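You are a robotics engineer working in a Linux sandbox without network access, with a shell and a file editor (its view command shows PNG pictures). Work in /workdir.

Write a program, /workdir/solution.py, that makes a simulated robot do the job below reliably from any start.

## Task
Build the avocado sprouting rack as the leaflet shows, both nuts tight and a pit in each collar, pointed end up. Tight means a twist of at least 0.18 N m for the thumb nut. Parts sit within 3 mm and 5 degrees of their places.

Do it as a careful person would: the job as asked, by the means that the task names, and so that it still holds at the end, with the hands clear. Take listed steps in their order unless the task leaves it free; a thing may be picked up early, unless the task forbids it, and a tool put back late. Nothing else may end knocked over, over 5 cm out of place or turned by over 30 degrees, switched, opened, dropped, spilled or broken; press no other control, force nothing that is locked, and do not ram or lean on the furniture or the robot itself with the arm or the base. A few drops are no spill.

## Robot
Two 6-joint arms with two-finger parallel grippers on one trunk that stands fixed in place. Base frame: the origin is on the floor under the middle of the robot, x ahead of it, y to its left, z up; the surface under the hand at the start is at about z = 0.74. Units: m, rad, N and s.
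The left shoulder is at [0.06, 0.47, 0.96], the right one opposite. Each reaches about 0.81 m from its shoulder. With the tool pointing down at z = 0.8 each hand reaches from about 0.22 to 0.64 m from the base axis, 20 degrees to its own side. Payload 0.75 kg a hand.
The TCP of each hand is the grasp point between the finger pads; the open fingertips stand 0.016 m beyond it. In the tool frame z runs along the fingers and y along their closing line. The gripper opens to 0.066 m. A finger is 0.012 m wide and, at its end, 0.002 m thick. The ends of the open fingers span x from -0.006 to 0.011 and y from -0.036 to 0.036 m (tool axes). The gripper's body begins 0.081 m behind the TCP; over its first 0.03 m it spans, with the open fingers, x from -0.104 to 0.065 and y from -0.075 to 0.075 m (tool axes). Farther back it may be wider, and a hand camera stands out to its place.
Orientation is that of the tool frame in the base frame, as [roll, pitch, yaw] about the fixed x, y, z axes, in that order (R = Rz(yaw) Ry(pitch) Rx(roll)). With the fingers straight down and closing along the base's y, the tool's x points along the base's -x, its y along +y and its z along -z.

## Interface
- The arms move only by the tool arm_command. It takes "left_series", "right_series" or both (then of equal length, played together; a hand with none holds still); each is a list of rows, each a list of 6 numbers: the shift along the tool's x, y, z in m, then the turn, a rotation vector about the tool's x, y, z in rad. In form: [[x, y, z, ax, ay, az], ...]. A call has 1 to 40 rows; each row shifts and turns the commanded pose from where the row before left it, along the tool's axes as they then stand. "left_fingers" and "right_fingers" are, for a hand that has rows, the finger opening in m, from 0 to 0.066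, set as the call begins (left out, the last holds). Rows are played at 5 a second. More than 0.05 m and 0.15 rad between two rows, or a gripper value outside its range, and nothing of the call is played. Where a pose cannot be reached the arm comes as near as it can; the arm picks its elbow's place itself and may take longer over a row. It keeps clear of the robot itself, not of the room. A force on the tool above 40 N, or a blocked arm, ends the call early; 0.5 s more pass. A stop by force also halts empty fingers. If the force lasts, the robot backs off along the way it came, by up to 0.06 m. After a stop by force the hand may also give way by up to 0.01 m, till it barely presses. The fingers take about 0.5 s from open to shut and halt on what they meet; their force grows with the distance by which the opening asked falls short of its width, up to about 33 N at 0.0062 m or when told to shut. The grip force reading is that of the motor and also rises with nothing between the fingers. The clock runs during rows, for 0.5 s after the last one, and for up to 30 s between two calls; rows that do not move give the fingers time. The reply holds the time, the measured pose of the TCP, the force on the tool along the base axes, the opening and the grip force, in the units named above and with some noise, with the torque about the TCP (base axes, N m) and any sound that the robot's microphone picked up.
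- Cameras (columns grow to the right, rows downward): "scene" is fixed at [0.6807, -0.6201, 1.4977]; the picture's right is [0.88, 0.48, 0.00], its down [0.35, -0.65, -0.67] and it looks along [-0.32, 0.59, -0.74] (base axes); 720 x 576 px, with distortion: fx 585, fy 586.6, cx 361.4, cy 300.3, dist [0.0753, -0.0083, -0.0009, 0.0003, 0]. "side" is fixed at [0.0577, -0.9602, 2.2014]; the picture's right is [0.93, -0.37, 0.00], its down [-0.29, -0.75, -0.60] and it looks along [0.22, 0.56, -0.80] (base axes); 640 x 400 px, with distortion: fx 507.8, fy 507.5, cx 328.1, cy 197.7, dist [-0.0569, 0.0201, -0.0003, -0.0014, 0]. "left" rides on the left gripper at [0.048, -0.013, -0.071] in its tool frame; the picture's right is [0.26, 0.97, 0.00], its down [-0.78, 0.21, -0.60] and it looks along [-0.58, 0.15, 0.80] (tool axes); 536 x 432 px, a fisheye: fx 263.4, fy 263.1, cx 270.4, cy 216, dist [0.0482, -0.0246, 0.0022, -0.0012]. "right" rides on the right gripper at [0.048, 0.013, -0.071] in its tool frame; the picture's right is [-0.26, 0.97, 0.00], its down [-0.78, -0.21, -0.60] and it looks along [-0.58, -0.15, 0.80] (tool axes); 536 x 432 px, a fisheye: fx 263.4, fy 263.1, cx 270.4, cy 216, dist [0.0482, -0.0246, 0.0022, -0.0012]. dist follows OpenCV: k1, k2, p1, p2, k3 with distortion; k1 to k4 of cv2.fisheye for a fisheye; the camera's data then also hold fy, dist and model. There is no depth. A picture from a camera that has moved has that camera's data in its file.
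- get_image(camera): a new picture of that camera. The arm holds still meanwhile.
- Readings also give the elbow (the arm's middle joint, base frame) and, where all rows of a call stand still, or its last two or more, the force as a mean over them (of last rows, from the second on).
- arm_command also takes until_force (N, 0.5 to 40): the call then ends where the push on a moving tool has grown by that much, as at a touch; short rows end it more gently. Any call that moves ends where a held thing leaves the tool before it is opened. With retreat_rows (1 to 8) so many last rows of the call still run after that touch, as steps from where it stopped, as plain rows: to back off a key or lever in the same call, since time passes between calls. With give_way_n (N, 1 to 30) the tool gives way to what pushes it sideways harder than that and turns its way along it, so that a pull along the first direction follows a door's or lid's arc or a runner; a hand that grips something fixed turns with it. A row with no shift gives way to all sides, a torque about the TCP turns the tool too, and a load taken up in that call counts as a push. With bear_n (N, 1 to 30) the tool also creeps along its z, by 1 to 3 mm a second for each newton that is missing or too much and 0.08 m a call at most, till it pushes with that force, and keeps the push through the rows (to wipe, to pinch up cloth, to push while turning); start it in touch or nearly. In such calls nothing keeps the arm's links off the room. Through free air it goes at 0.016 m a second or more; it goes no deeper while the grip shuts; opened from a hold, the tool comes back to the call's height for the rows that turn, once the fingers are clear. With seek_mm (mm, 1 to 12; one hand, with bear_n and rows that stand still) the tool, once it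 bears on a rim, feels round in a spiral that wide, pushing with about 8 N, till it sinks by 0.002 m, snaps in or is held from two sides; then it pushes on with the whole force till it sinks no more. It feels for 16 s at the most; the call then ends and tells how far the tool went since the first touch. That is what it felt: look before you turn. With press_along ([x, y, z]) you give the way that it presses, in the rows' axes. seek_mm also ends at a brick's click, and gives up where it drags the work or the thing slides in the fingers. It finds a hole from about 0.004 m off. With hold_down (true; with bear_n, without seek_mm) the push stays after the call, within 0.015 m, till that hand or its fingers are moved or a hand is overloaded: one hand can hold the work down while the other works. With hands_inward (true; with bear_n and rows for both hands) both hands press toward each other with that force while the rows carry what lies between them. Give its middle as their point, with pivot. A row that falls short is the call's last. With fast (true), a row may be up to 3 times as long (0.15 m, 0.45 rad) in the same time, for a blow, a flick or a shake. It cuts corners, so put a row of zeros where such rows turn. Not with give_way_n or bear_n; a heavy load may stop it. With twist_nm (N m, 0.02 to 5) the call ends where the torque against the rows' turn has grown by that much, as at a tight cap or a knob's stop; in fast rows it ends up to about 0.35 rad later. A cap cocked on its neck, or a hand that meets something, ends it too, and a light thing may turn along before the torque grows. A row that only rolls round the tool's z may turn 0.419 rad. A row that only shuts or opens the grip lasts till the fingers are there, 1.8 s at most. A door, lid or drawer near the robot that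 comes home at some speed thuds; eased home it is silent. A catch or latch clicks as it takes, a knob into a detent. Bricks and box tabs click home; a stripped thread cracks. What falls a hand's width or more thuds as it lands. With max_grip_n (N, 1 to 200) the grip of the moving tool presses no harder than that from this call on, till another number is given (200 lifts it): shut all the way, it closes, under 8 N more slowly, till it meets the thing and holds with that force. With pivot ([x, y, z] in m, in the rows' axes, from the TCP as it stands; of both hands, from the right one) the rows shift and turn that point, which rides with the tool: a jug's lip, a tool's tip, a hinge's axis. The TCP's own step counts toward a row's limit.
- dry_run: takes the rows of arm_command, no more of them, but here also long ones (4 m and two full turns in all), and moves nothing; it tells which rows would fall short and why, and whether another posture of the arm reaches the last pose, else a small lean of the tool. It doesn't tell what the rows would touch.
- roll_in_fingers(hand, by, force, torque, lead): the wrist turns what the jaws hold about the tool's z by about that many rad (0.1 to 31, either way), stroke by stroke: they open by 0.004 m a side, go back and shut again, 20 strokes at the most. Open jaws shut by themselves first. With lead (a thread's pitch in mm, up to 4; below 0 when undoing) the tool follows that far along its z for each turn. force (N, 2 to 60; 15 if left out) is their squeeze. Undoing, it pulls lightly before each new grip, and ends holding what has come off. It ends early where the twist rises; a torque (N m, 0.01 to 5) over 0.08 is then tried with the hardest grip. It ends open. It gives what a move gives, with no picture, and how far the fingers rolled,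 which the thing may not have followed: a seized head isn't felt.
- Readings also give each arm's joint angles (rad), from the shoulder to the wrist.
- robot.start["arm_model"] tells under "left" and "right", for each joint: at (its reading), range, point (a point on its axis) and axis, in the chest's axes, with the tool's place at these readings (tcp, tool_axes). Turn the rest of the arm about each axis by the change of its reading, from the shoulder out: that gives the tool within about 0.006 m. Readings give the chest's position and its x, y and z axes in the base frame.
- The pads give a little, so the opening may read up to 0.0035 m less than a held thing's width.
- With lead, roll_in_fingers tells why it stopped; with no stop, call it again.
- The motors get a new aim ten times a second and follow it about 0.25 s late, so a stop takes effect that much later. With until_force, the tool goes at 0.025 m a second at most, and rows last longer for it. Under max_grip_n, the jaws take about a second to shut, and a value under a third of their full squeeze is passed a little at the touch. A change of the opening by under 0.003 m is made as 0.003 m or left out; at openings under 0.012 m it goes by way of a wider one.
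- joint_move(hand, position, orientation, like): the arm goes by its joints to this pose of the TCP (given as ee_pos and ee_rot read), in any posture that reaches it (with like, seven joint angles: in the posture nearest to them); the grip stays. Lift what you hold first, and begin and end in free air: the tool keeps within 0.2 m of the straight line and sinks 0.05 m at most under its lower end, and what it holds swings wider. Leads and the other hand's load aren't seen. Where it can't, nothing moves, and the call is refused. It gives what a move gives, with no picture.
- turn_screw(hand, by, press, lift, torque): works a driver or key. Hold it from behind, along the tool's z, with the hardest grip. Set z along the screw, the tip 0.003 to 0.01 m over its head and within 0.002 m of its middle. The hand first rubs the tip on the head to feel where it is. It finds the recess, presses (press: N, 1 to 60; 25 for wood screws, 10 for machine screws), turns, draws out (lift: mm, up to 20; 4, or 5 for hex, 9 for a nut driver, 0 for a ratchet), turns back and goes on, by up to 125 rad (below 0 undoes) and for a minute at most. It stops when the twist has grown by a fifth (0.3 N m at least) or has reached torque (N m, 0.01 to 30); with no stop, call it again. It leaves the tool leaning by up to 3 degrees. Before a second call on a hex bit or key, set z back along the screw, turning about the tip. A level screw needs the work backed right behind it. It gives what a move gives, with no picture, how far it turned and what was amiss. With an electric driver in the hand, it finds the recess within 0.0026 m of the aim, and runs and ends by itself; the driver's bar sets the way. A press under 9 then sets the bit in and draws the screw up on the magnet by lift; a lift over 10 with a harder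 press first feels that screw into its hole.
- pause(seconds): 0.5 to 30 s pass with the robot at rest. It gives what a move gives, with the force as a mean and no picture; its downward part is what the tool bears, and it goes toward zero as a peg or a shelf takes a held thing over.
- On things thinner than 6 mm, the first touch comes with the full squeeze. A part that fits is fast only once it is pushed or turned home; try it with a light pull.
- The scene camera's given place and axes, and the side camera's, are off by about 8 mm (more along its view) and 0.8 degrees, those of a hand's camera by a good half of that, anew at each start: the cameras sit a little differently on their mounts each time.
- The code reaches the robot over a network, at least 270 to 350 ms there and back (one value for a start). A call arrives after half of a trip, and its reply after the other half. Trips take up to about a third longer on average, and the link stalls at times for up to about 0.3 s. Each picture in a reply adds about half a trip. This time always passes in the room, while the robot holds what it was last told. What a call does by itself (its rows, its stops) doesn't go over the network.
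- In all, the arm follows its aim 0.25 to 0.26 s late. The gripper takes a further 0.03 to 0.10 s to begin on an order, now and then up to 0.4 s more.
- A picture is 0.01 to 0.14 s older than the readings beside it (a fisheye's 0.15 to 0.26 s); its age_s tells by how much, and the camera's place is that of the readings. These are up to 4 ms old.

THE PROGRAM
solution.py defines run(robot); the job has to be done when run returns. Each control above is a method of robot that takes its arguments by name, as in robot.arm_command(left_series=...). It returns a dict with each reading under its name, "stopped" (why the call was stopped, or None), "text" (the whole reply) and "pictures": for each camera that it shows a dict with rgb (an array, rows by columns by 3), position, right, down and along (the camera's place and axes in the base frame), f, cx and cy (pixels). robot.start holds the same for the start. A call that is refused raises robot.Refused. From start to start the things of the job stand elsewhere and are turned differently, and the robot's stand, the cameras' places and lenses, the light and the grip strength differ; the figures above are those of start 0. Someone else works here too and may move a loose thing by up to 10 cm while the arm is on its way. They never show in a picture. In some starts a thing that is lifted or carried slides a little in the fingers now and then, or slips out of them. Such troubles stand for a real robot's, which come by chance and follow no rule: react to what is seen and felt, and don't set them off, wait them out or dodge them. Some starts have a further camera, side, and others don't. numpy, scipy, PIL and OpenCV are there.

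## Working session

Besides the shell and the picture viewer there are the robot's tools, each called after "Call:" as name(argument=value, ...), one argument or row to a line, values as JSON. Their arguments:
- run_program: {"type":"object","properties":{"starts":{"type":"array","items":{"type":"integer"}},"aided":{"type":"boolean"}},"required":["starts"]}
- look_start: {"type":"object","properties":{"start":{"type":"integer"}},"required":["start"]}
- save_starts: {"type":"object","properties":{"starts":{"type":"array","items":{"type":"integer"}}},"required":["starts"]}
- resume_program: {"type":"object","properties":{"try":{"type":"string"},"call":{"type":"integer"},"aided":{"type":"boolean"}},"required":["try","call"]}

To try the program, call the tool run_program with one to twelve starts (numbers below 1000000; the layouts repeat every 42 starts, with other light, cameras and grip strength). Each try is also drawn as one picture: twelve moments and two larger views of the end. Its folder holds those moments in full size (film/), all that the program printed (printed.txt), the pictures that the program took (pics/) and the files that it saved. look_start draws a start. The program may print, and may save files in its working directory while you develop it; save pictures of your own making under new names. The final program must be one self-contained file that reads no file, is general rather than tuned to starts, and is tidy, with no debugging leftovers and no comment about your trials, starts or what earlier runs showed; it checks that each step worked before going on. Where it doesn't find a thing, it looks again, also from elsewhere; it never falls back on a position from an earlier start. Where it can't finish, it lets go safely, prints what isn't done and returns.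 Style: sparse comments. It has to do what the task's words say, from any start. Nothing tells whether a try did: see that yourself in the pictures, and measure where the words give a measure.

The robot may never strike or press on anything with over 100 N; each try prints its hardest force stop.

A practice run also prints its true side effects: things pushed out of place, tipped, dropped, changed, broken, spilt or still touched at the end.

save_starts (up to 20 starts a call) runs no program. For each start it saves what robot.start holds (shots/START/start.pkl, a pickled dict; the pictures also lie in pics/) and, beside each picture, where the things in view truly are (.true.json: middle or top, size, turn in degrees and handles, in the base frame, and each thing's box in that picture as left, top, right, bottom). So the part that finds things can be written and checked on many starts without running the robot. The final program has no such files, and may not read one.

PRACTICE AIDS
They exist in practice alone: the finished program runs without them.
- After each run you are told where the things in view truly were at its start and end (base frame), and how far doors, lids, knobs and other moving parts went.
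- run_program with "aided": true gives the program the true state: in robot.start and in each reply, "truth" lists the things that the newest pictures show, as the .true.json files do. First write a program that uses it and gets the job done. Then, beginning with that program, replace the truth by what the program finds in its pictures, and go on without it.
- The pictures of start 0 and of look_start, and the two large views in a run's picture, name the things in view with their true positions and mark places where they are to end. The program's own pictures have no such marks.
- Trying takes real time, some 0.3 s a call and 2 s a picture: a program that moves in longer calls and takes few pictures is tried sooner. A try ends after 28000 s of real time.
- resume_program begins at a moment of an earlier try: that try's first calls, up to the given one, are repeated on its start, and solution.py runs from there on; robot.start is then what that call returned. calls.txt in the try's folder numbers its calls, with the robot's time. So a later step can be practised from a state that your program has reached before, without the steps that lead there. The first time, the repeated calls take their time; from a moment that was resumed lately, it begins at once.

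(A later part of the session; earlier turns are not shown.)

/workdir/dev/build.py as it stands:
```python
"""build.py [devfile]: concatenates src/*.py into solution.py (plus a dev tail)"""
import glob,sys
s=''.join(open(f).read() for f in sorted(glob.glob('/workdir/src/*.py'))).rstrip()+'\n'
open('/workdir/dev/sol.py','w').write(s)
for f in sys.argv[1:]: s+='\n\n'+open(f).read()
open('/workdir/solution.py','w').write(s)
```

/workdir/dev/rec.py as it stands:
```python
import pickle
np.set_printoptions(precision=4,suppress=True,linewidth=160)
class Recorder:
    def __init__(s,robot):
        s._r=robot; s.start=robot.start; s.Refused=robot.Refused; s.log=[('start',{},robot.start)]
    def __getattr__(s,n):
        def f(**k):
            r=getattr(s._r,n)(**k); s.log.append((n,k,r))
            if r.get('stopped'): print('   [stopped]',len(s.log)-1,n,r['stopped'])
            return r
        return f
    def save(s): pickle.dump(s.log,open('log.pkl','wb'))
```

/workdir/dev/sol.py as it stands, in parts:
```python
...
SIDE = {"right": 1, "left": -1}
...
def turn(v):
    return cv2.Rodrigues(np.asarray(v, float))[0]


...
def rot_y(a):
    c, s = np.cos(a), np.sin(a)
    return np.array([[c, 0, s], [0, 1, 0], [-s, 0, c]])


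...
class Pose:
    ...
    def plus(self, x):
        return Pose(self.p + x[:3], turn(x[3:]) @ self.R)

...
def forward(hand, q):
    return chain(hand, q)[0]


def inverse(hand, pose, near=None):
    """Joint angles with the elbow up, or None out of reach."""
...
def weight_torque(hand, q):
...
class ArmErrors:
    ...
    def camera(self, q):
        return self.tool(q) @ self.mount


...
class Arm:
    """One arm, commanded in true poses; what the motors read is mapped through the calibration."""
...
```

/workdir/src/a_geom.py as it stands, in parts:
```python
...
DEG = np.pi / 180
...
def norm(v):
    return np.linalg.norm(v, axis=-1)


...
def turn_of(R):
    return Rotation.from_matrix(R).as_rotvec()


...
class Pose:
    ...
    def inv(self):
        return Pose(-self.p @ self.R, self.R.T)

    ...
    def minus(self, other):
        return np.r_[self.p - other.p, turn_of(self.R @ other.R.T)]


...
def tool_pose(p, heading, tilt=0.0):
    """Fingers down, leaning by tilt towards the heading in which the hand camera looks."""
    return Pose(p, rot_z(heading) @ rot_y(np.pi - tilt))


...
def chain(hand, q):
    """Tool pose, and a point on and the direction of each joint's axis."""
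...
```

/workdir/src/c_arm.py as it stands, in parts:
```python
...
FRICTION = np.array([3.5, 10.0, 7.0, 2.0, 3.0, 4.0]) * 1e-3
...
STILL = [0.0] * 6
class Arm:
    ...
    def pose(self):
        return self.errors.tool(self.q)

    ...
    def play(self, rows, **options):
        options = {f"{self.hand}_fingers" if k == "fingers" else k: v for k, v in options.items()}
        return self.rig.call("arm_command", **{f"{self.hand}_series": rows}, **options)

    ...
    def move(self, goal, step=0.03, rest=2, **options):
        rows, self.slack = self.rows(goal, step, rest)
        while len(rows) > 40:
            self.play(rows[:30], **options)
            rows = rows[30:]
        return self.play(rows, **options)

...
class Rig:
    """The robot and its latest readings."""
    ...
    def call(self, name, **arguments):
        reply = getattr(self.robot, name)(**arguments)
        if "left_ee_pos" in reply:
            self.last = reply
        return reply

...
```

```bash
cd /workdir/dev; cat > servoid2.py <<'E'
from sol import *
import pickle,sys
from scipy.optimize import least_squares
np.set_printoptions(precision=1,suppress=True,linewidth=200)
def load(run,h):
    log=pickle.load(open(f'../runs/{run}/log.pkl','rb'))
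    class R_: pass
    rig=R_();rig.last=log[0][2];a=Arm(rig,h);q=a.q;P0=Pose(forward(h,q).p+[0,0,.008],rot_y(np.pi));P=P0;D=[]
    for n,k,r in log:
        if n=='get_image' and k['camera']==h and D:
            p=r['pictures'][h];c=Pose(p['position'],np.array([p['right'],p['down'],p['along']]).T)
            D[-1]['pic']=c.p-a.errors.camera(D[-1]['q']).p
        if n!='arm_command' or h+'_series' not in k: continue
        C=[P]
        for row in k[h+'_series']: P=P@Pose(row[:3],turn(row[3:]));C.append(P)
        rig.last=r;D.append(dict(C=C,q0=q,q=a.q,f=r[h+'_contact_force'],t=r['t']));q=a.q
    def res(x):
        G=P0.plus(x[:6])@P0.inv
        return np.concatenate([(inverse(h,G@d['C'][-1],d['q'])-d['q']+x[6:]*weight_torque(h,d['q']))*1e3 for d in D]+[x*10])
    x=least_squares(res,np.zeros(12)).x;G=P0.plus(x[:6])@P0.inv
    print(run,h,x*1e3,res(x)[:-12].reshape(-1,6).std(0))
    for d in D:
        qs=[];q=d['q0']
        for c in d['C']: q=inverse(h,G@c,q);qs.append(q+x[6:]*weight_torque(h,q))
        d['qc']=np.array(qs)
    return D
if __name__=='__main__':
    D=load('005_start1','right')
    for d in D[5:25]:
        print('before',(d['qc'][0]-d['q0'])*1e3,'kick',np.clip((d['qc'][-2]-d['q0'])*1e3,-99,99),'moved',np.clip((d['q']-d['q0'])*1e3,-99,99),'after',(d['qc'][-1]-d['q'])*1e3,d['f'])
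    for run in('005_start1','005_start5','005_start8','005_start15'):
      for h in SIDE:
        D=load(run,h);S=[d for d in D if abs(d['q']-d['q0']).max()<.03 and len(d['qc'])==5]
        o=[]
        for j in range(6):
            A=np.array([[d['qc'][0,j]-d['q0'][j],d['qc'][-2,j]-d['q0'][j],d['qc'][-1,j]-d['q0'][j]] for d in S])*1e3;b=np.array([d['q'][j]-d['q0'][j] for d in S])*1e3
            c=np.linalg.lstsq(A,b,rcond=None)[0];o.append('%s %.1f'%(np.array2string(c,precision=2),(A@c-b).std()))
        print('   ',o)
E
python3 servoid2.py
```

```text
005_start1 right [  1.5   0.2  -1.3   0.5   0.6   1.7   0.    2.1   2.8   7.3   8.7 -11.5] [2.7 3.2 3.3 2.4 3.1 3.4]
before [-2.2 -1.4  2.3  3.9  5.4 -7.4] kick [-99.  -99.   99.    4.2 -99.  -99. ] moved [-99.  -99.   99.    3.4 -99.  -99. ] after [-3.3  2.2 -4.  -1.2  1.1 -1. ] [-2.2, -0.5, -1.8]
before [-3.3  2.2 -4.  -1.2  1.1 -1. ] kick [ -2.8  -7.1 -11.6   1.2  -9.2   9.5] moved [-0.1 -1.1 -5.5 -0.8 -9.2  7.2] after [-3.1  2.7  0.8  0.   3.  -1.7] [1.5, 0.7, 0.3]
before [-3.1  2.7  0.8  0.   3.  -1.7] kick [-1.5  8.3 12.5  3.2  7.8 -6.3] moved [-1.5  0.5  4.7  3.4  5.4 -1.2] after [-1.5  2.6  0.9 -2.1 -0.5 -1. ] [-0.4, -0.6, -0.4]
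before [-1.5  2.6  0.9 -2.1 -0.5 -1. ] kick [ 3.5  1.4  1.9 -6.2 -6.9  3.5] moved [ 1.   0.5 -0.1 -1.4 -6.3  1.4] after [-0.9  2.   1.1 -2.9  2.3 -1.8] [1.3, 0.7, 1.1]
before [-0.9  2.   1.1 -2.9  2.3 -1.8] kick [-99.   79.  -19.3  99.  -99.  -99. ] moved [-99.   64.6  -8.   99.  -99.  -99. ] after [-6.   4.3 -4.3 -1.7  2.5 -4.8] [1.3, 1.1, 0.2]
before [-6.   4.3 -4.3 -1.7  2.5 -4.8] kick [-15.5  16.8 -15.3   6.    6.  -14.2] moved [-6.1  1.7 -1.9  2.4  3.  -7.1] after [-5.9  4.9 -6.3  1.6  0.  -3.2] [-1.0, 0.8, -1.2]
before [-5.9  4.9 -6.3  1.6  0.  -3.2] kick [ -4.8  13.3 -15.3   7.1  -5.4   2.2] moved [-2.4  3.4 -7.9 10.5 -2.8  0.1] after [-3.4  2.2 -0.4 -5.4  0.3 -1.9] [0.6, 1.1, 0.4]
before [-3.4  2.2 -0.4 -5.4  0.3 -1.9] kick [  2.5 -10.7  12.5 -14.4   3.5   3.3] moved [ -0.2  -3.    3.4 -17.1   1.3   6.2] after [-0.7  2.4  2.1  4.7 -0.8 -6.8] [-0.2, -0.5, 0.2]
before [-0.7  2.4  2.1  4.7 -0.8 -6.8] kick [ 99.  99. -99. -99.  99.  99.] moved [ 99.  99. -99. -99.  99.  99.] after [ 1.7 -0.7  5.3 -0.5 -7.8  1.3] [-1.5, -1.6, -0.6]
before [ 1.7 -0.7  5.3 -0.5 -7.8  1.3] kick [  6.8  10.4  13.5 -10.4 -15.3  10.7] moved [  0.3  -0.7   7.5  -8.5 -14.7  10.2] after [ 3.1  0.9 -0.7  0.1  2.5 -3.5] [2.8, 0.0, 0.5]
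before [ 3.1  0.9 -0.7  0.1  2.5 -3.5] kick [  7.9  12.6 -13.5   2.7  15.6 -12.2] moved [ 4.2 -0.2 -2.6 -0.3 13.1 -7.1] after [ 0.3  2.7 -4.   1.  -0.4 -1.2] [-0.9, -0.3, 0.3]
before [ 0.3  2.7 -4.   1.  -0.4 -1.2] kick [ -6.1  14.7 -14.4   3.9  -6.2   5. ] moved [ 0.   0.8 -4.4  2.3 -3.7  3.9] after [-2.6  3.7 -2.9 -0.3  0.5 -2.9] [-2.3, -0.6, -1.2]
before [-2.6  3.7 -2.9 -0.3  0.5 -2.9] kick [ 99.  -99.   99.  -85.2 -99.  -99. ] moved [ 99.  -90.9  99.  -83.5 -99.  -99. ] after [ 0.9 -5.1  2.9 -3.8 -1.5  1.3] [0.3, 0.5, -0.6]
before [ 0.9 -5.1  2.9 -3.8 -1.5  1.3] kick [  9.2 -23.2  13.8 -12.8  -4.9  12.2] moved [  5.5  -9.3   4.4 -12.1  -7.4  12.7] after [ 0.2 -3.8  2.3  1.3  5.5 -4.5] [2.1, 0.5, 1.1]
before [ 0.2 -3.8  2.3  1.3  5.5 -4.5] kick [ -4.1   7.5  -5.2   8.1  15.4 -14.2] moved [ 0.  -0.7 -0.   2.  15.7 -5.9] after [-0.6 -1.8  1.7  4.2 -3.3 -4.3] [-0.7, -0.2, -0.5]
before [-0.6 -1.8  1.7  4.2 -3.3 -4.3] kick [ -4.8  10.3  -5.9   9.2 -15.1  -3.2] moved [ 0.   0.8 -1.5  0.7 -9.6 -0.6] after [-1.3 -0.6  2.6  6.5 -2.5 -3.7] [0.8, -0.2, 0.4]
before [-1.3 -0.6  2.6  6.5 -2.5 -3.7] kick [ 99.   18.1 -73.   99.   99.  -99. ] moved [ 99.    6.1 -68.6  99.   99.  -99. ] after [ 2.3  1.9  2.6  1.9 -2.  -1. ] [-0.2, 0.1, 0.3]
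before [ 2.3  1.9  2.6  1.9 -2.  -1. ] kick [ 9.8 15.  -0.3 -2.2 -5.6  5.2] moved [ 3.7  5.3 -0.1  1.9  2.4 -0.8] after [ 2.5 -0.4  2.5 -2.1 -4.9  2. ] [-1.0, -0.7, 0.0]
before [ 2.5 -0.4  2.5 -2.1 -4.9  2. ] kick [  5.1 -12.9   1.5  -8.1 -10.8   9.1] moved [ 0.8 -1.2 -1.1 -4.6 -7.2  1. ] after [ 1.9 -1.6  3.5 -1.5 -0.7  4.1] [0.5, 0.3, 0.5]
before [ 1.9 -1.6  3.5 -1.5 -0.7  4.1] kick [ -2.2 -12.8  11.5   1.    6.6  10.1] moved [-0.9 -1.3  1.2 -1.6  6.4  2.5] after [ 2.1 -1.4  3.3  0.6 -2.9  3.5] [1.4, 0.5, -0.1]
005_start1 right [  1.5   0.2  -1.3   0.5   0.6   1.7   0.    2.1   2.8   7.3   8.7 -11.5] [2.7 3.2 3.3 2.4 3.1 3.4]
    ['[-0.59 -0.18  1.08] 1.5', '[-1.17 -0.17  1.62] 2.2', '[-0.27  0.17  0.6 ] 2.3', '[-0.02 -0.27  1.24] 2.3', '[-0.09  0.59  0.32] 2.8', '[-0.33  0.26  0.58] 3.2']
005_start1 left [  0.6  -0.8   1.    0.3  -0.5  -5.1  -0.    2.5   2.7   9.5   5.4 -46.2] [1.5 3.2 2.8 2.5 2.9 3.3]
    ['[-0.28 -0.08  1.05] 1.1', '[-1.03 -0.05  1.42] 2.6', '[-0.46 -0.02  1.03] 2.7', '[0.14 0.56 0.23] 2.6', '[-0.43  0.76  0.26] 2.5', '[-0.13  0.03  0.83] 3.1']
005_start5 right [ -0.4  -0.6   1.3   1.3  -0.8   7.5   0.    2.6   2.7   8.7   6.6 -12.7] [2.1 3.2 3.5 2.3 3.  3. ]
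    ['[-0.75 -0.05  1.04] 1.5', '[-0.96 -0.06  1.47] 2.4', '[-0.55  0.02  0.98] 2.7', '[-0.05  0.14  0.66] 1.9', '[-0.34  0.29  0.7 ] 2.8', '[0.1  0.25 0.43] 2.9']
005_start5 left [  0.4  -0.8  -0.4  -1.2  -1.1  -2.2   0.    3.1   1.6   7.    9.1 -41.1] [2.6 3.  3.5 2.7 3.7 3.2]
    ['[-0.26 -0.27  1.18] 1.6', '[-0.79  0.03  1.08] 2.2', '[-0.57  0.14  0.88] 2.3', '[0.05 0.67 0.04] 2.6', '[0.09 0.55 0.2 ] 2.9', '[0.2  0.1  0.65] 2.6']
005_start8 right [ 2.1  0.7 -1.8  0.1  2.   5.5 -0.   2.2  2.8  4.9  8.3 14.3] [1.6 3.6 4.2 2.7 3.1 2.5]
    ['[-0.49 -0.13  1.2 ] 1.0', '[-0.51  0.1   0.82] 2.6', '[-0.47 -0.06  1.03] 2.7', '[0.62 0.42 0.3 ] 2.4', '[-0.38  0.17  1.04] 2.8', '[ 0.1  -0.02  0.88] 2.5']
005_start8 left [  1.3  -0.8   3.4  -2.9  -0.6  -5.9   0.    2.1   2.8   8.6   8.8 -25.1] [2.4 3.  2.8 2.4 3.4 3.4]
    ['[-0.55 -0.05  0.9 ] 1.0', '[-0.01  0.17  0.34] 2.8', '[0.24 0.09 0.39] 2.3', '[0.28 0.25 0.44] 2.1', '[0.   0.45 0.42] 3.3', '[-0.43  0.17  0.81] 2.8']
005_start15 right [ 0.5  0.4 -1.8 -1.  -0.5  2.  -0.   2.5  2.6  9.4  9.7 -5.9] [2.7 3.2 2.7 2.2 3.5 2.9]
    ['[0.04 0.06 0.38] 1.4', '[-0.66  0.03  1.12] 2.4', '[-0.26  0.04  0.92] 2.1', '[-0.08  0.2   0.74] 2.3', '[-0.35  0.36  0.76] 3.3', '[0.03 0.07 0.92] 2.5']
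005_start15 left [ -0.7  -0.5   1.6  -0.1   0.1  -4.5  -0.    2.5   2.3  10.1   9.4 -45.2] [2.  2.6 2.9 2.2 3.3 2.7]
    ['[-0.29 -0.05  0.85] 1.3', '[-0.03  0.06  0.69] 2.4', '[-0.31 -0.18  1.31] 2.2', '[-0.25  0.34  0.66] 2.3', '[-0.42  0.52  0.56] 3.0', '[-0.83  0.09  1.16] 2.6']
```

```bash
cd /workdir; cat > dev/t_id.py <<'E'
def run(robot):
    robot=Recorder(robot); rig=Rig(robot)
    try:
        a=rig.arms['right']
        g=tool_pose([.42,-.17,.93],0.3,0.15)
        a.move(g)
        for i in range(8): a.play([STILL])
        for i in range(4): rig.call('pause',seconds=1)
        q=a.q
        def rel(dqs):
            P=[forward('right',q+d) for d in dqs]
            return [[float(v) for v in np.r_[s.p,turn_of(s.R)]] for s in (x.inv@y for x,y in zip(P,P[1:]))]
        one=np.ones(6)*1e-3
        for s in (1,-1,1):
            for i in range(12): a.play(rel([0*one,3*s*one])+[STILL])
        for s in (1,-1,1,-1):
            a.play(rel([0*one,20*s*one]))
            for i in range(3): a.play([STILL])
        for k in range(4):
            a.play(rel([0*one,20*(-1)**k*one]))
            a.play(rel([FRICTION*m for m in (0,1.6,1.6,-1.4,-1.4,1.2,1.2,-1,-1,.8,.8,-.6,-.6,.4,.4,0)]))
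            a.play([STILL])
    finally: robot.save()
E
python3 dev/build.py dev/rec.py dev/t_id.py
```

```text
(no output)
```

Call:
run_program(
  starts=[1],
)

```text
start 1: the program ran to its end; ended at 103 s after 77 calls; force stops 0; side effects: none; picture: runs/006_start1/film.png
truly, at the start (base frame, m): slate rack base middle [0.412, -0.085, 0.751], turned -91.0 degrees; walnut rail middle [0.561, -0.089, 0.746], turned -90.0 degrees; rack post middle [0.402, -0.348, 0.797], turned -86.0 degrees; rack post middle [0.408, -0.428, 0.797], turned -86.0 degrees; glass vase middle [0.481, -0.34, 0.799], turned 4.0 degrees; yellow pit collar middle [0.483, 0.181, 0.754], turned 1.0 degrees; avocado pit middle [0.328, 0.264, 0.766], turned 1.0 degrees; glass vase middle [0.488, -0.424, 0.799], turned 4.0 degrees; blue pit collar middle [0.319, 0.179, 0.754], turned 1.0 degrees; avocado pit middle [0.403, 0.265, 0.766], turned 1.0 degrees; glass vase middle [0.566, -0.333, 0.799], turned 4.0 degrees; white pit collar middle [0.584, 0.185, 0.754], turned 64.0 degrees; avocado pit middle [0.478, 0.266, 0.766], turned 1.0 degrees; glass vase middle [0.573, -0.418, 0.799], turned 4.0 degrees; red pit collar middle [0.401, 0.18, 0.754], turned 1.0 degrees; avocado pit middle [0.553, 0.267, 0.766], turned 1.0 degrees
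truly, at the end (base frame, m): slate rack base middle [0.412, -0.085, 0.751], turned -91.0 degrees; walnut rail middle [0.561, -0.089, 0.746], turned -90.0 degrees; rack post middle [0.402, -0.348, 0.797], turned -86.0 degrees; rack post middle [0.408, -0.428, 0.797], turned -86.0 degrees; glass vase middle [0.481, -0.34, 0.799], turned 4.0 degrees; yellow pit collar middle [0.483, 0.181, 0.754], turned 1.0 degrees; avocado pit middle [0.328, 0.264, 0.766], turned 1.0 degrees; glass vase middle [0.488, -0.424, 0.799], turned 4.0 degrees; blue pit collar middle [0.319, 0.179, 0.754], turned 1.0 degrees; avocado pit middle [0.403, 0.265, 0.766], turned 1.0 degrees; glass vase middle [0.566, -0.333, 0.799], turned 4.0 degrees; white pit collar middle [0.584, 0.185, 0.754], turned 64.0 degrees; avocado pit middle [0.478, 0.266, 0.766], turned 1.0 degrees; glass vase middle [0.573, -0.418, 0.799], turned 4.0 degrees; red pit collar middle [0.401, 0.18, 0.754], turned 1.0 degrees; avocado pit middle [0.553, 0.267, 0.766], turned 1.0 degrees
```

```bash
cd /workdir/dev; cat > plot.py <<'E'
import numpy as np,cv2
def plot(panels,path,w=900,h=260,cols=2):
    ims=[]
    for title,series in panels:
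        im=np.full((h,w,3),255,np.uint8);xs=np.concatenate([np.asarray(s[0],float) for s in series]);ys=np.concatenate([np.asarray(s[1],float) for s in series])
        x0,x1,y0,y1=xs.min(),xs.max(),ys.min(),ys.max()+1e-9
        f=lambda x,y:(int(50+(x-x0)/(x1-x0+1e-9)*(w-60)),int(h-15-(y-y0)/(y1-y0)*(h-35)))
        for y in np.linspace(y0,y1,5): cv2.line(im,f(x0,y),f(x1,y),(220,220,220));cv2.putText(im,'%.3g'%y,(2,f(x0,y)[1]),0,.4,(0,0,0))
        for s,c in zip(series,[(200,0,0),(0,0,220),(0,150,0),(0,150,200),(150,0,150),(0,0,0)]):
            P=[f(x,y) for x,y in zip(s[0],s[1])]
            if len(s)<3: cv2.polylines(im,[np.int32(P)],False,c)
            for p in P: cv2.circle(im,p,2,c,-1)
        cv2.putText(im,title+'  x: %.3g..%.3g'%(x0,x1),(60,14),0,.5,(0,0,0));ims.append(im)
    while len(ims)%cols: ims.append(ims[0]*0)
    cv2.imwrite(path,np.vstack([np.hstack(ims[i:i+cols]) for i in range(0,len(ims),cols)]))
E
cat > /tmp/x.py <<'E'
from sol import *
from plot import plot
import pickle
log=pickle.load(open('../runs/006_start1/log.pkl','rb'));h='right'
class R_: pass
rig=R_();rig.last=log[1][2];a=Arm(rig,h);q0=a.q;P=forward(h,q0);T=[];Q=[];C=[];J=[];X=[]
for n,k,r in log[1:]:
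    if T:
        for row in k.get(h+'_series',[]): P=P@Pose(row[:3],turn(row[3:]))
    rig.last=r;T.append(len(T));Q.append(a.q-q0);C.append(inverse(h,P,q0)-q0);J.append(np.array(r[h+'_joint angles'])[[0,1,3,4,5,6]]-q0);X.append(r[h+'_ee_pos'])
Q,C,J=np.array(Q)*1e3,np.array(C)*1e3,np.array(J)*1e3
plot([(f'j{j}',[(T,C[:,j]),(T,Q[:,j]),(T,J[:,j])]) for j in range(6)],'../tmp/a.png',h=300)
print(np.array(X)[:14].round(4).tolist())
E
PYTHONPATH=. python3 /tmp/x.py
```

```text
Traceback (most recent call last):
  File "/tmp/x.py", line 1, in <module>
    from sol import *
  File "/workdir/dev/sol.py", line 2, in <module>
    import cv2
ModuleNotFoundError: No module named 'cv2'
```

View /workdir/tmp/a.png

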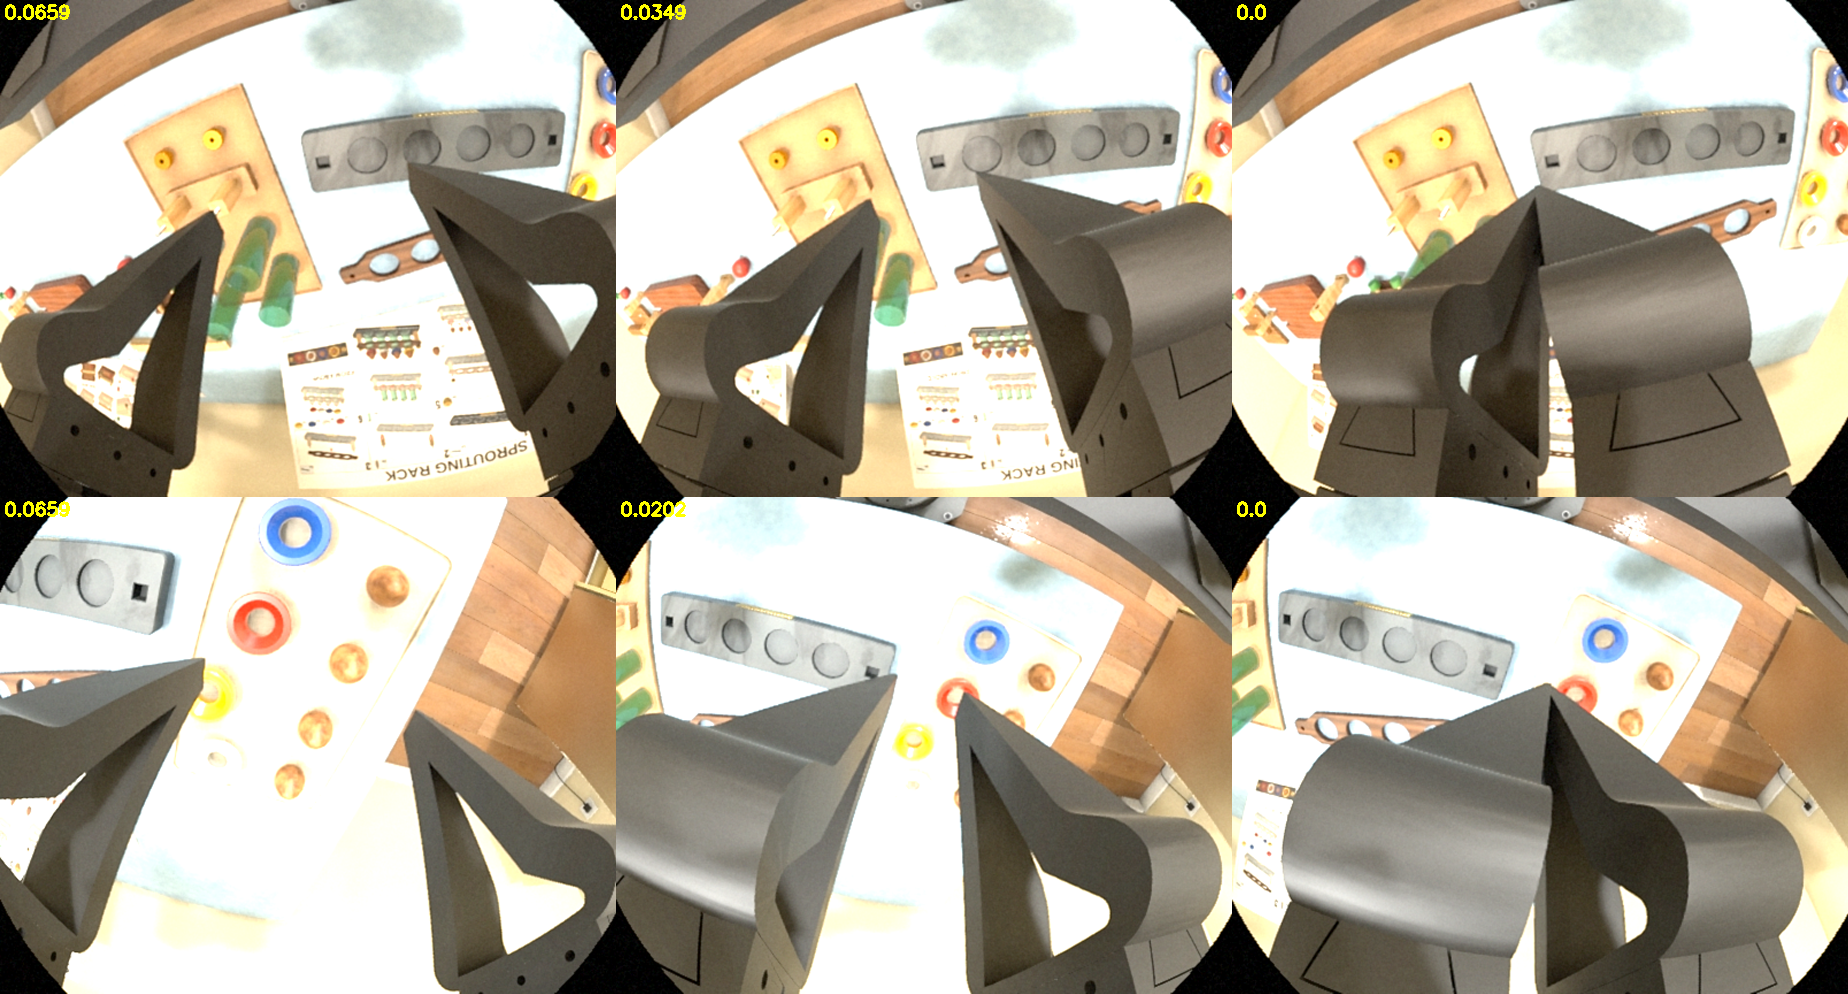

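```bash
cd /workdir/dev; cp /tmp/x.py x.py; python3 x.py
```

```text
[[0.4184, -0.1701, 0.9287], [0.4185, -0.17, 0.9288], [0.4185, -0.17, 0.9288], [0.4186, -0.1699, 0.9289], [0.4186, -0.1699, 0.929], [0.4187, -0.1699, 0.929], [0.4187, -0.1699, 0.9291], [0.4188, -0.1698, 0.9291], [0.4188, -0.1698, 0.9292], [0.4189, -0.1698, 0.9292], [0.419, -0.1698, 0.9295], [0.4191, -0.1698, 0.9295], [0.4191, -0.1698, 0.9296], [0.4191, -0.1698, 0.9295]]
```

View /workdir/tmp/a.png

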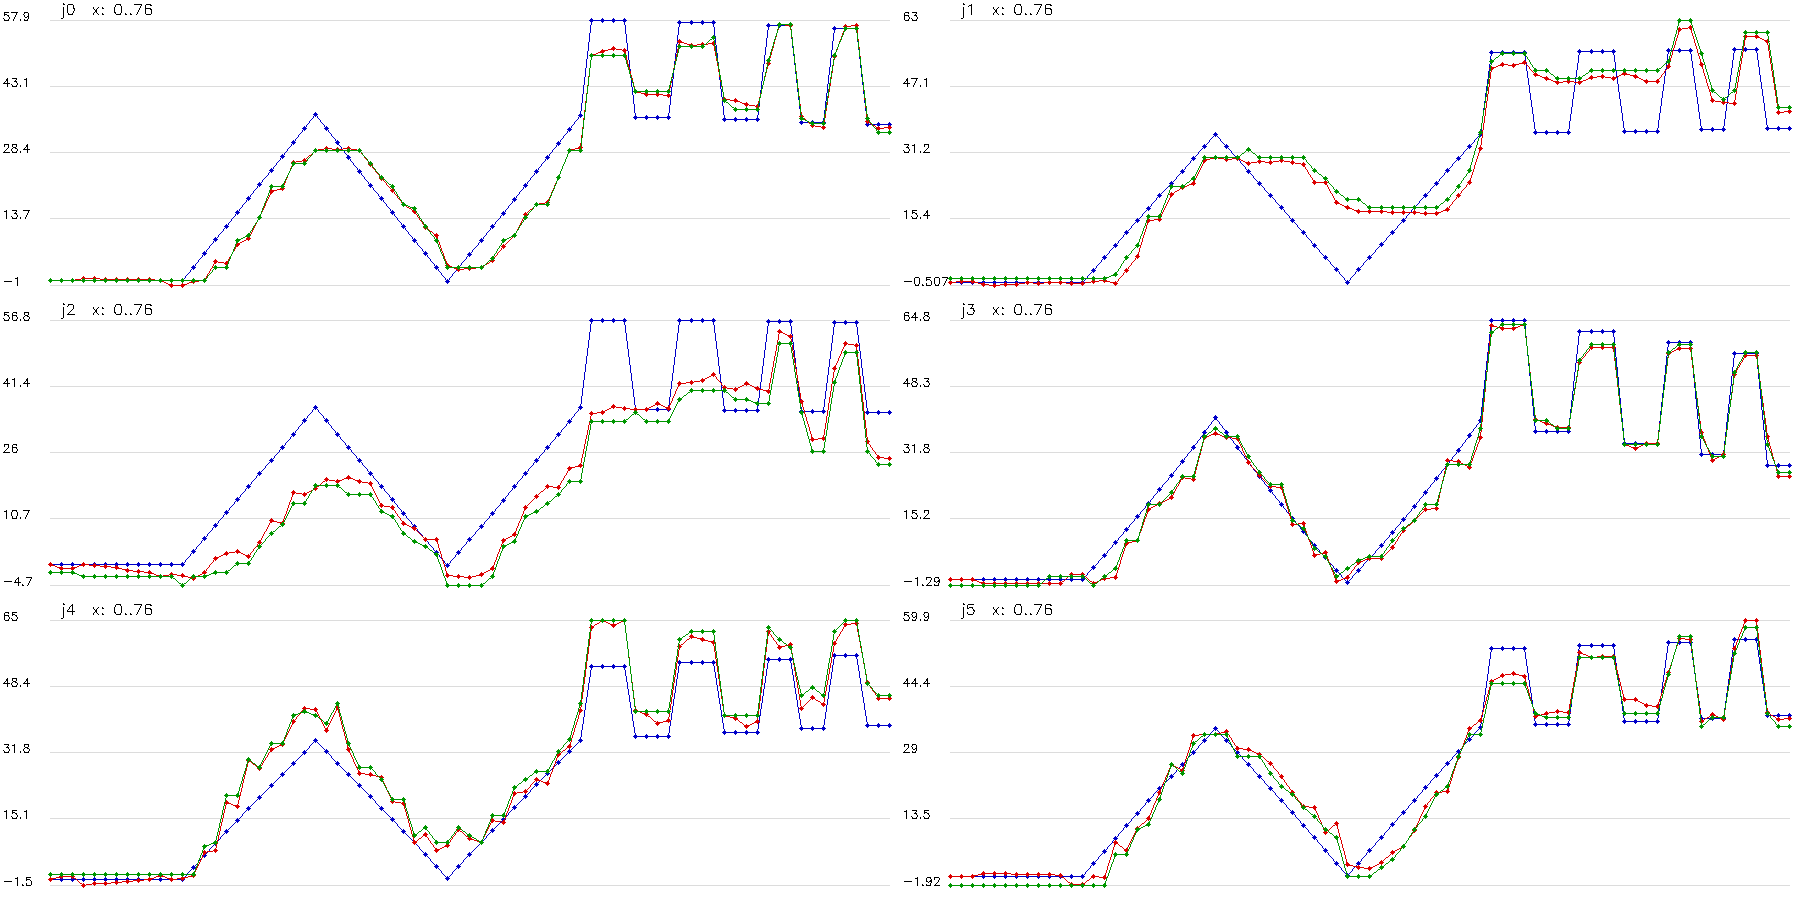

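```bash
cd /workdir; cat > dev/t_id.py <<'E'
def run(robot):
    robot=Recorder(robot); rig=Rig(robot); f=open('out.txt','w'); rng=np.random.default_rng(0)
    try:
        a=rig.arms['right'];h='right'
        g=tool_pose([.42,-.17,.93],0.3,0.15)
        a.move(g)
        def rel(qs):
            P=[forward(h,d) for d in qs]
            return [[float(v) for v in np.r_[s.p,turn_of(s.R)]] for s in (x.inv@y for x,y in zip(P,P[1:]))]
        for i in range(8):
            a.play([[1e-5*(-1)**i,0,0,0,0,0]]);print('tiny',a.pose.p*1e3,file=f)
        for i in range(8):
            a.play([[.02,0,0,0,0,0],STILL,[-.02,0,0,0,0,0],STILL]);print('back',a.pose.p*1e3,a.q*1e3,file=f)
        for i in range(8):
            a.play([[.01,0,0,0,0,0]]*2+[STILL]+[[-.002,0,0,0,0,0]]*10);print('slow',a.pose.p*1e3,a.q*1e3,file=f)
        D=np.array([3.5,9,7,1,0,2.5])*1e-3
        for trial in range(7):
          for name in 'ABCD':
            g=tool_pose([.42,-.17,.93]+rng.uniform(-.04,.04,3),rng.uniform(0,.8),rng.uniform(0,.4))
            q=a.q;qg=inverse(h,g,q);slack=D*np.sign(qg-q)
            a.play(rel([q+(qg-q)*k/8 for k in range(9)])+[STILL]);out=[]
            for i in range(9):
                q=a.q;e=inverse(h,g,q)-q;ep=g.p-a.pose.p;out.append(norm(ep)*1e3)
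                if name=='A': d=e
                elif name=='B':
                    want=np.where(abs(e)>1.5e-3,np.sign(e)*D,slack);d=.7*e+.8*(want-slack);slack=want
                else:
                    if norm(ep)>3e-3 or (name=='D' and i<2):
                        want=np.where(abs(e)>1.5e-3,np.sign(e)*D,slack);d=.8*e+.8*(want-slack);slack=want
                    else:
                        T,O,A=chain(h,q);J=np.cross(A,T.p-O).T;W=np.diag([.05,.03,.03,1,1,0] if name=='C' else [.2,.2,.2,1,1,0])
                        d=.8*W@J.T@np.linalg.solve(J@W@J.T+2e-3*np.eye(3),ep)
                a.play(rel([q,q+d])+[STILL])
            print(name,np.round(out,1),np.round(ep*1e3,1),round(norm(g.minus(a.pose)[3:])/DEG,2),file=f)
    finally: robot.save()
E
python3 dev/build.py dev/rec.py dev/t_id.py
```

```text
(no output)
```

Call:
run_program(
  starts=[1],
  aided=true,
)

```text
start 1: the program ran to its end; ended at 440 s after 305 calls; force stops 0; side effects: none; picture: runs/007_start1/film.png
truly, at the start (base frame, m): slate rack base middle [0.412, -0.085, 0.751], turned -91.0 degrees; walnut rail middle [0.561, -0.089, 0.746], turned -90.0 degrees; rack post middle [0.402, -0.348, 0.797], turned -86.0 degrees; rack post middle [0.408, -0.428, 0.797], turned -86.0 degrees; glass vase middle [0.481, -0.34, 0.799], turned 4.0 degrees; yellow pit collar middle [0.483, 0.181, 0.754], turned 1.0 degrees; avocado pit middle [0.328, 0.264, 0.766], turned 1.0 degrees; glass vase middle [0.488, -0.424, 0.799], turned 4.0 degrees; blue pit collar middle [0.319, 0.179, 0.754], turned 1.0 degrees; avocado pit middle [0.403, 0.265, 0.766], turned 1.0 degrees; glass vase middle [0.566, -0.333, 0.799], turned 4.0 degrees; white pit collar middle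 [0.584, 0.185, 0.754], turned 64.0 degrees; avocado pit middle [0.478, 0.266, 0.766], turned 1.0 degrees; glass vase middle [0.573, -0.418, 0.799], turned 4.0 degrees; red pit collar middle [0.401, 0.18, 0.754], turned 1.0 degrees; avocado pit middle [0.553, 0.267, 0.766], turned 1.0 degrees
truly, at the end (base frame, m): slate rack base middle [0.412, -0.085, 0.751], turned -91.0 degrees; walnut rail middle [0.561, -0.089, 0.746], turned -90.0 degrees; rack post middle [0.402, -0.348, 0.797], turned -86.0 degrees; rack post middle [0.408, -0.428, 0.797], turned -86.0 degrees; glass vase middle [0.481, -0.34, 0.799], turned 4.0 degrees; yellow pit collar middle [0.483, 0.181, 0.754], turned 1.0 degrees; avocado pit middle [0.328, 0.264, 0.766], turned 1.0 degrees; glass vase middle [0.488, -0.424, 0.799], turned 4.0 degrees; blue pit collar middle [0.319, 0.179, 0.754], turned 1.0 degrees; avocado pit middle [0.403, 0.265, 0.766], turned 1.0 degrees; glass vase middle [0.566, -0.333, 0.799], turned 4.0 degrees; white pit collar middle [0.584, 0.185, 0.754], turned 64.0 degrees; avocado pit middle [0.478, 0.266, 0.766], turned 1.0 degrees; glass vase middle [0.573, -0.418, 0.799], turned 4.0 degrees; red pit collar middle [0.401, 0.18, 0.754], turned 1.0 degrees; avocado pit middle [0.553, 0.267, 0.766], turned 1.0 degrees
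```

```bash
cd /workdir; head -24 runs/007_start1/out.txt; tail -n +25 runs/007_start1/out.txt | sort -s -k1,1
```

```text
tiny [ 418.5 -170.1  928.6]
tiny [ 418.6 -170.   928.6]
tiny [ 418.6 -170.   928.7]
tiny [ 418.7 -169.9  928.8]
tiny [ 418.7 -169.9  928.8]
tiny [ 418.8 -169.9  928.9]
tiny [ 418.8 -169.9  928.9]
tiny [ 418.9 -169.9  929. ]
back [ 416.2 -170.4  931. ] [ 723.6556  328.2775 1568.8798  -63.519  1106.2561  444.2524]
back [ 414.9 -169.6  931.6] [ 726.9954  326.2407 1569.9038  -63.9975 1107.4685  447.7111]
back [ 415.8 -169.7  931.1] [ 725.4586  328.6902 1567.8922  -63.7766 1106.9385  446.1178]
back [ 415.6 -169.9  931.6] [ 725.4199  327.265  1568.3277  -63.7391 1107.9238  446.0064]
back [ 416.8 -169.3  932.5] [ 724.4449  330.9568 1559.3741  -62.9453 1114.019   444.3961]
back [ 417.5 -169.2  932.3] [ 723.56    333.0408 1556.8618  -62.7979 1114.3936  443.4319]
back [ 416.2 -169.   931. ] [ 726.0476  331.2115 1564.357   -63.8343 1107.9858  446.6681]
back [ 416.6 -169.2  929.8] [ 725.1015  333.022  1565.785   -63.793  1104.6969  445.8988]
slow [ 416.  -168.8  931.4] [ 726.6913  330.7334 1563.6878  -63.8962 1109.1697  447.2667]
slow [ 416.3 -169.2  931.7] [ 725.0132  329.9568 1563.834   -62.3053 1109.1485  442.8857]
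slow [ 415.9 -168.8  932.2] [ 726.8429  329.6503 1562.5457  -63.8488 1111.3996  447.2682]
slow [ 416.4 -169.9  932.2] [ 724.2085  328.5234 1564.2813  -63.4659 1110.6332  444.5283]
slow [ 416.9 -168.8  931.6] [ 725.3301  332.6531 1560.0232  -63.6331 1110.8288  445.7042]
slow [ 416.5 -169.5  931.8] [ 724.7407  330.0228 1563.3773  -63.5659 1110.0711  445.1328]
slow [ 415.8 -169.9  931.2] [ 725.1167  328.1642 1568.3504  -63.7221 1106.9854  445.7515]
slow [ 416.4 -168.7  931. ] [ 726.2562  332.315  1562.6542  -63.8471 1108.5966  446.8459]
A [7.1 4.9 1.3 1.9 2.  1.6 1.6 2.  2.3] [-1.2 -0.2 -1.9] 0.61
A [7.6 1.7 1.6 1.2 1.7 1.5 1.5 1.2 1.2] [-1.2  0.1 -0.1] 0.13
A [8.9 2.5 3.5 3.1 3.2 2.9 1.1 1.1 0.8] [0.1 0.5 0.5] 0.47
A [6.3 1.4 1.9 1.1 1.3 1.  1.1 1.4 2.1] [-1.6 -0.8 -0.9] 0.32
A [7.8 5.5 1.3 1.5 1.6 1.5 1.5 1.5 1.8] [0.5 0.4 1.6] 0.16
A [6.2 0.1 1.6 3.6 3.8 4.2 3.3 3.3 2.7] [-0.1 -0.2 -2.6] 0.39
A [7.  1.7 1.3 1.3 1.7 1.8 2.5 2.1 2.2] [-0.6  1.5 -1.5] 0.17
B [13.6  5.5  0.9  1.2  1.9  1.4  2.8  1.9  1.5] [-0.9 -0.5 -1.1] 0.4
B [1.6 0.9 0.6 2.8 2.7 1.2 1.3 1.5 0.8] [-0.6  0.2 -0.4] 0.16
B [3.4 1.5 0.2 1.1 1.5 2.1 2.  0.6 0.7] [ 0.4 -0.1  0.6] 0.21
B [4.6 1.  0.5 0.7 0.4 1.1 1.5 1.3 0.6] [-0.4  0.1  0.4] 0.15
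B [8.1 1.  1.  1.2 1.5 2.1 1.6 0.4 0.8] [ 0.3 -0.6  0.4] 0.2
B [5.3 1.9 1.4 0.4 0.3 1.3 1.6 1.7 0.6] [ 0.5  0.  -0.3] 0.04
B [6.  3.  0.5 0.6 0.7 3.5 1.6 0.3 0.7] [-0.4 -0.4 -0.4] 0.19
C [11.9  2.5  2.4  1.2  1.1  1.2  0.6  0.7  1. ] [ 0.8  0.3 -0.5] 0.24
C [16.4  1.6  0.9  0.7  0.5  1.9  2.5  1.6  1.8] [0.7 0.6 1.6] 0.6
C [1.  1.1 1.3 0.6 0.6 0.8 1.  1.1 1.8] [-0.  -1.8  0.2] 1.0
C [15.   3.7  1.1  2.1  2.4  2.6  3.   2.2  1.3] [ 0.  -0.9  0.9] 0.34
C [5.  1.3 1.  0.9 1.2 1.6 1.4 1.6 1.6] [-0.3  0.3  1.6] 0.44
C [7.8 2.  0.3 0.3 0.6 0.7 0.9 0.6 0.6] [ 0.3 -0.3 -0.4] 0.22
C [7.5 0.7 0.5 1.4 1.9 2.5 1.9 2.1 2.2] [-0.2  0.1 -2.2] 0.53
D [7.5 1.8 0.7 0.6 0.6 0.8 1.1 1.  1.1] [-0.1 -1.  -0.4] 0.76
D [9.7 0.4 0.7 0.7 0.7 0.8 0.9 0.3 0.4] [ 0.1  0.2 -0.3] 0.41
D [7.6 1.7 1.4 0.5 0.6 0.9 1.3 0.9 1. ] [ 0.6 -0.3 -0.7] 0.37
D [5.  0.7 0.5 0.6 1.  1.1 2.  1.2 0.4] [ 0.3  0.1 -0.1] 0.53
D [9.9 3.2 0.8 0.3 0.5 1.  1.5 2.4 1.7] [-0.4  0.1 -1.7] 0.38
D [7.4 3.3 0.5 0.2 0.9 1.2 1.3 1.5 1.4] [ 1.2 -0.6 -0.3] 0.63
D [4.4 1.1 1.  1.2 1.3 1.7 1.6 0.9 1.1] [ 0.  -1.1  0. ] 0.3
```

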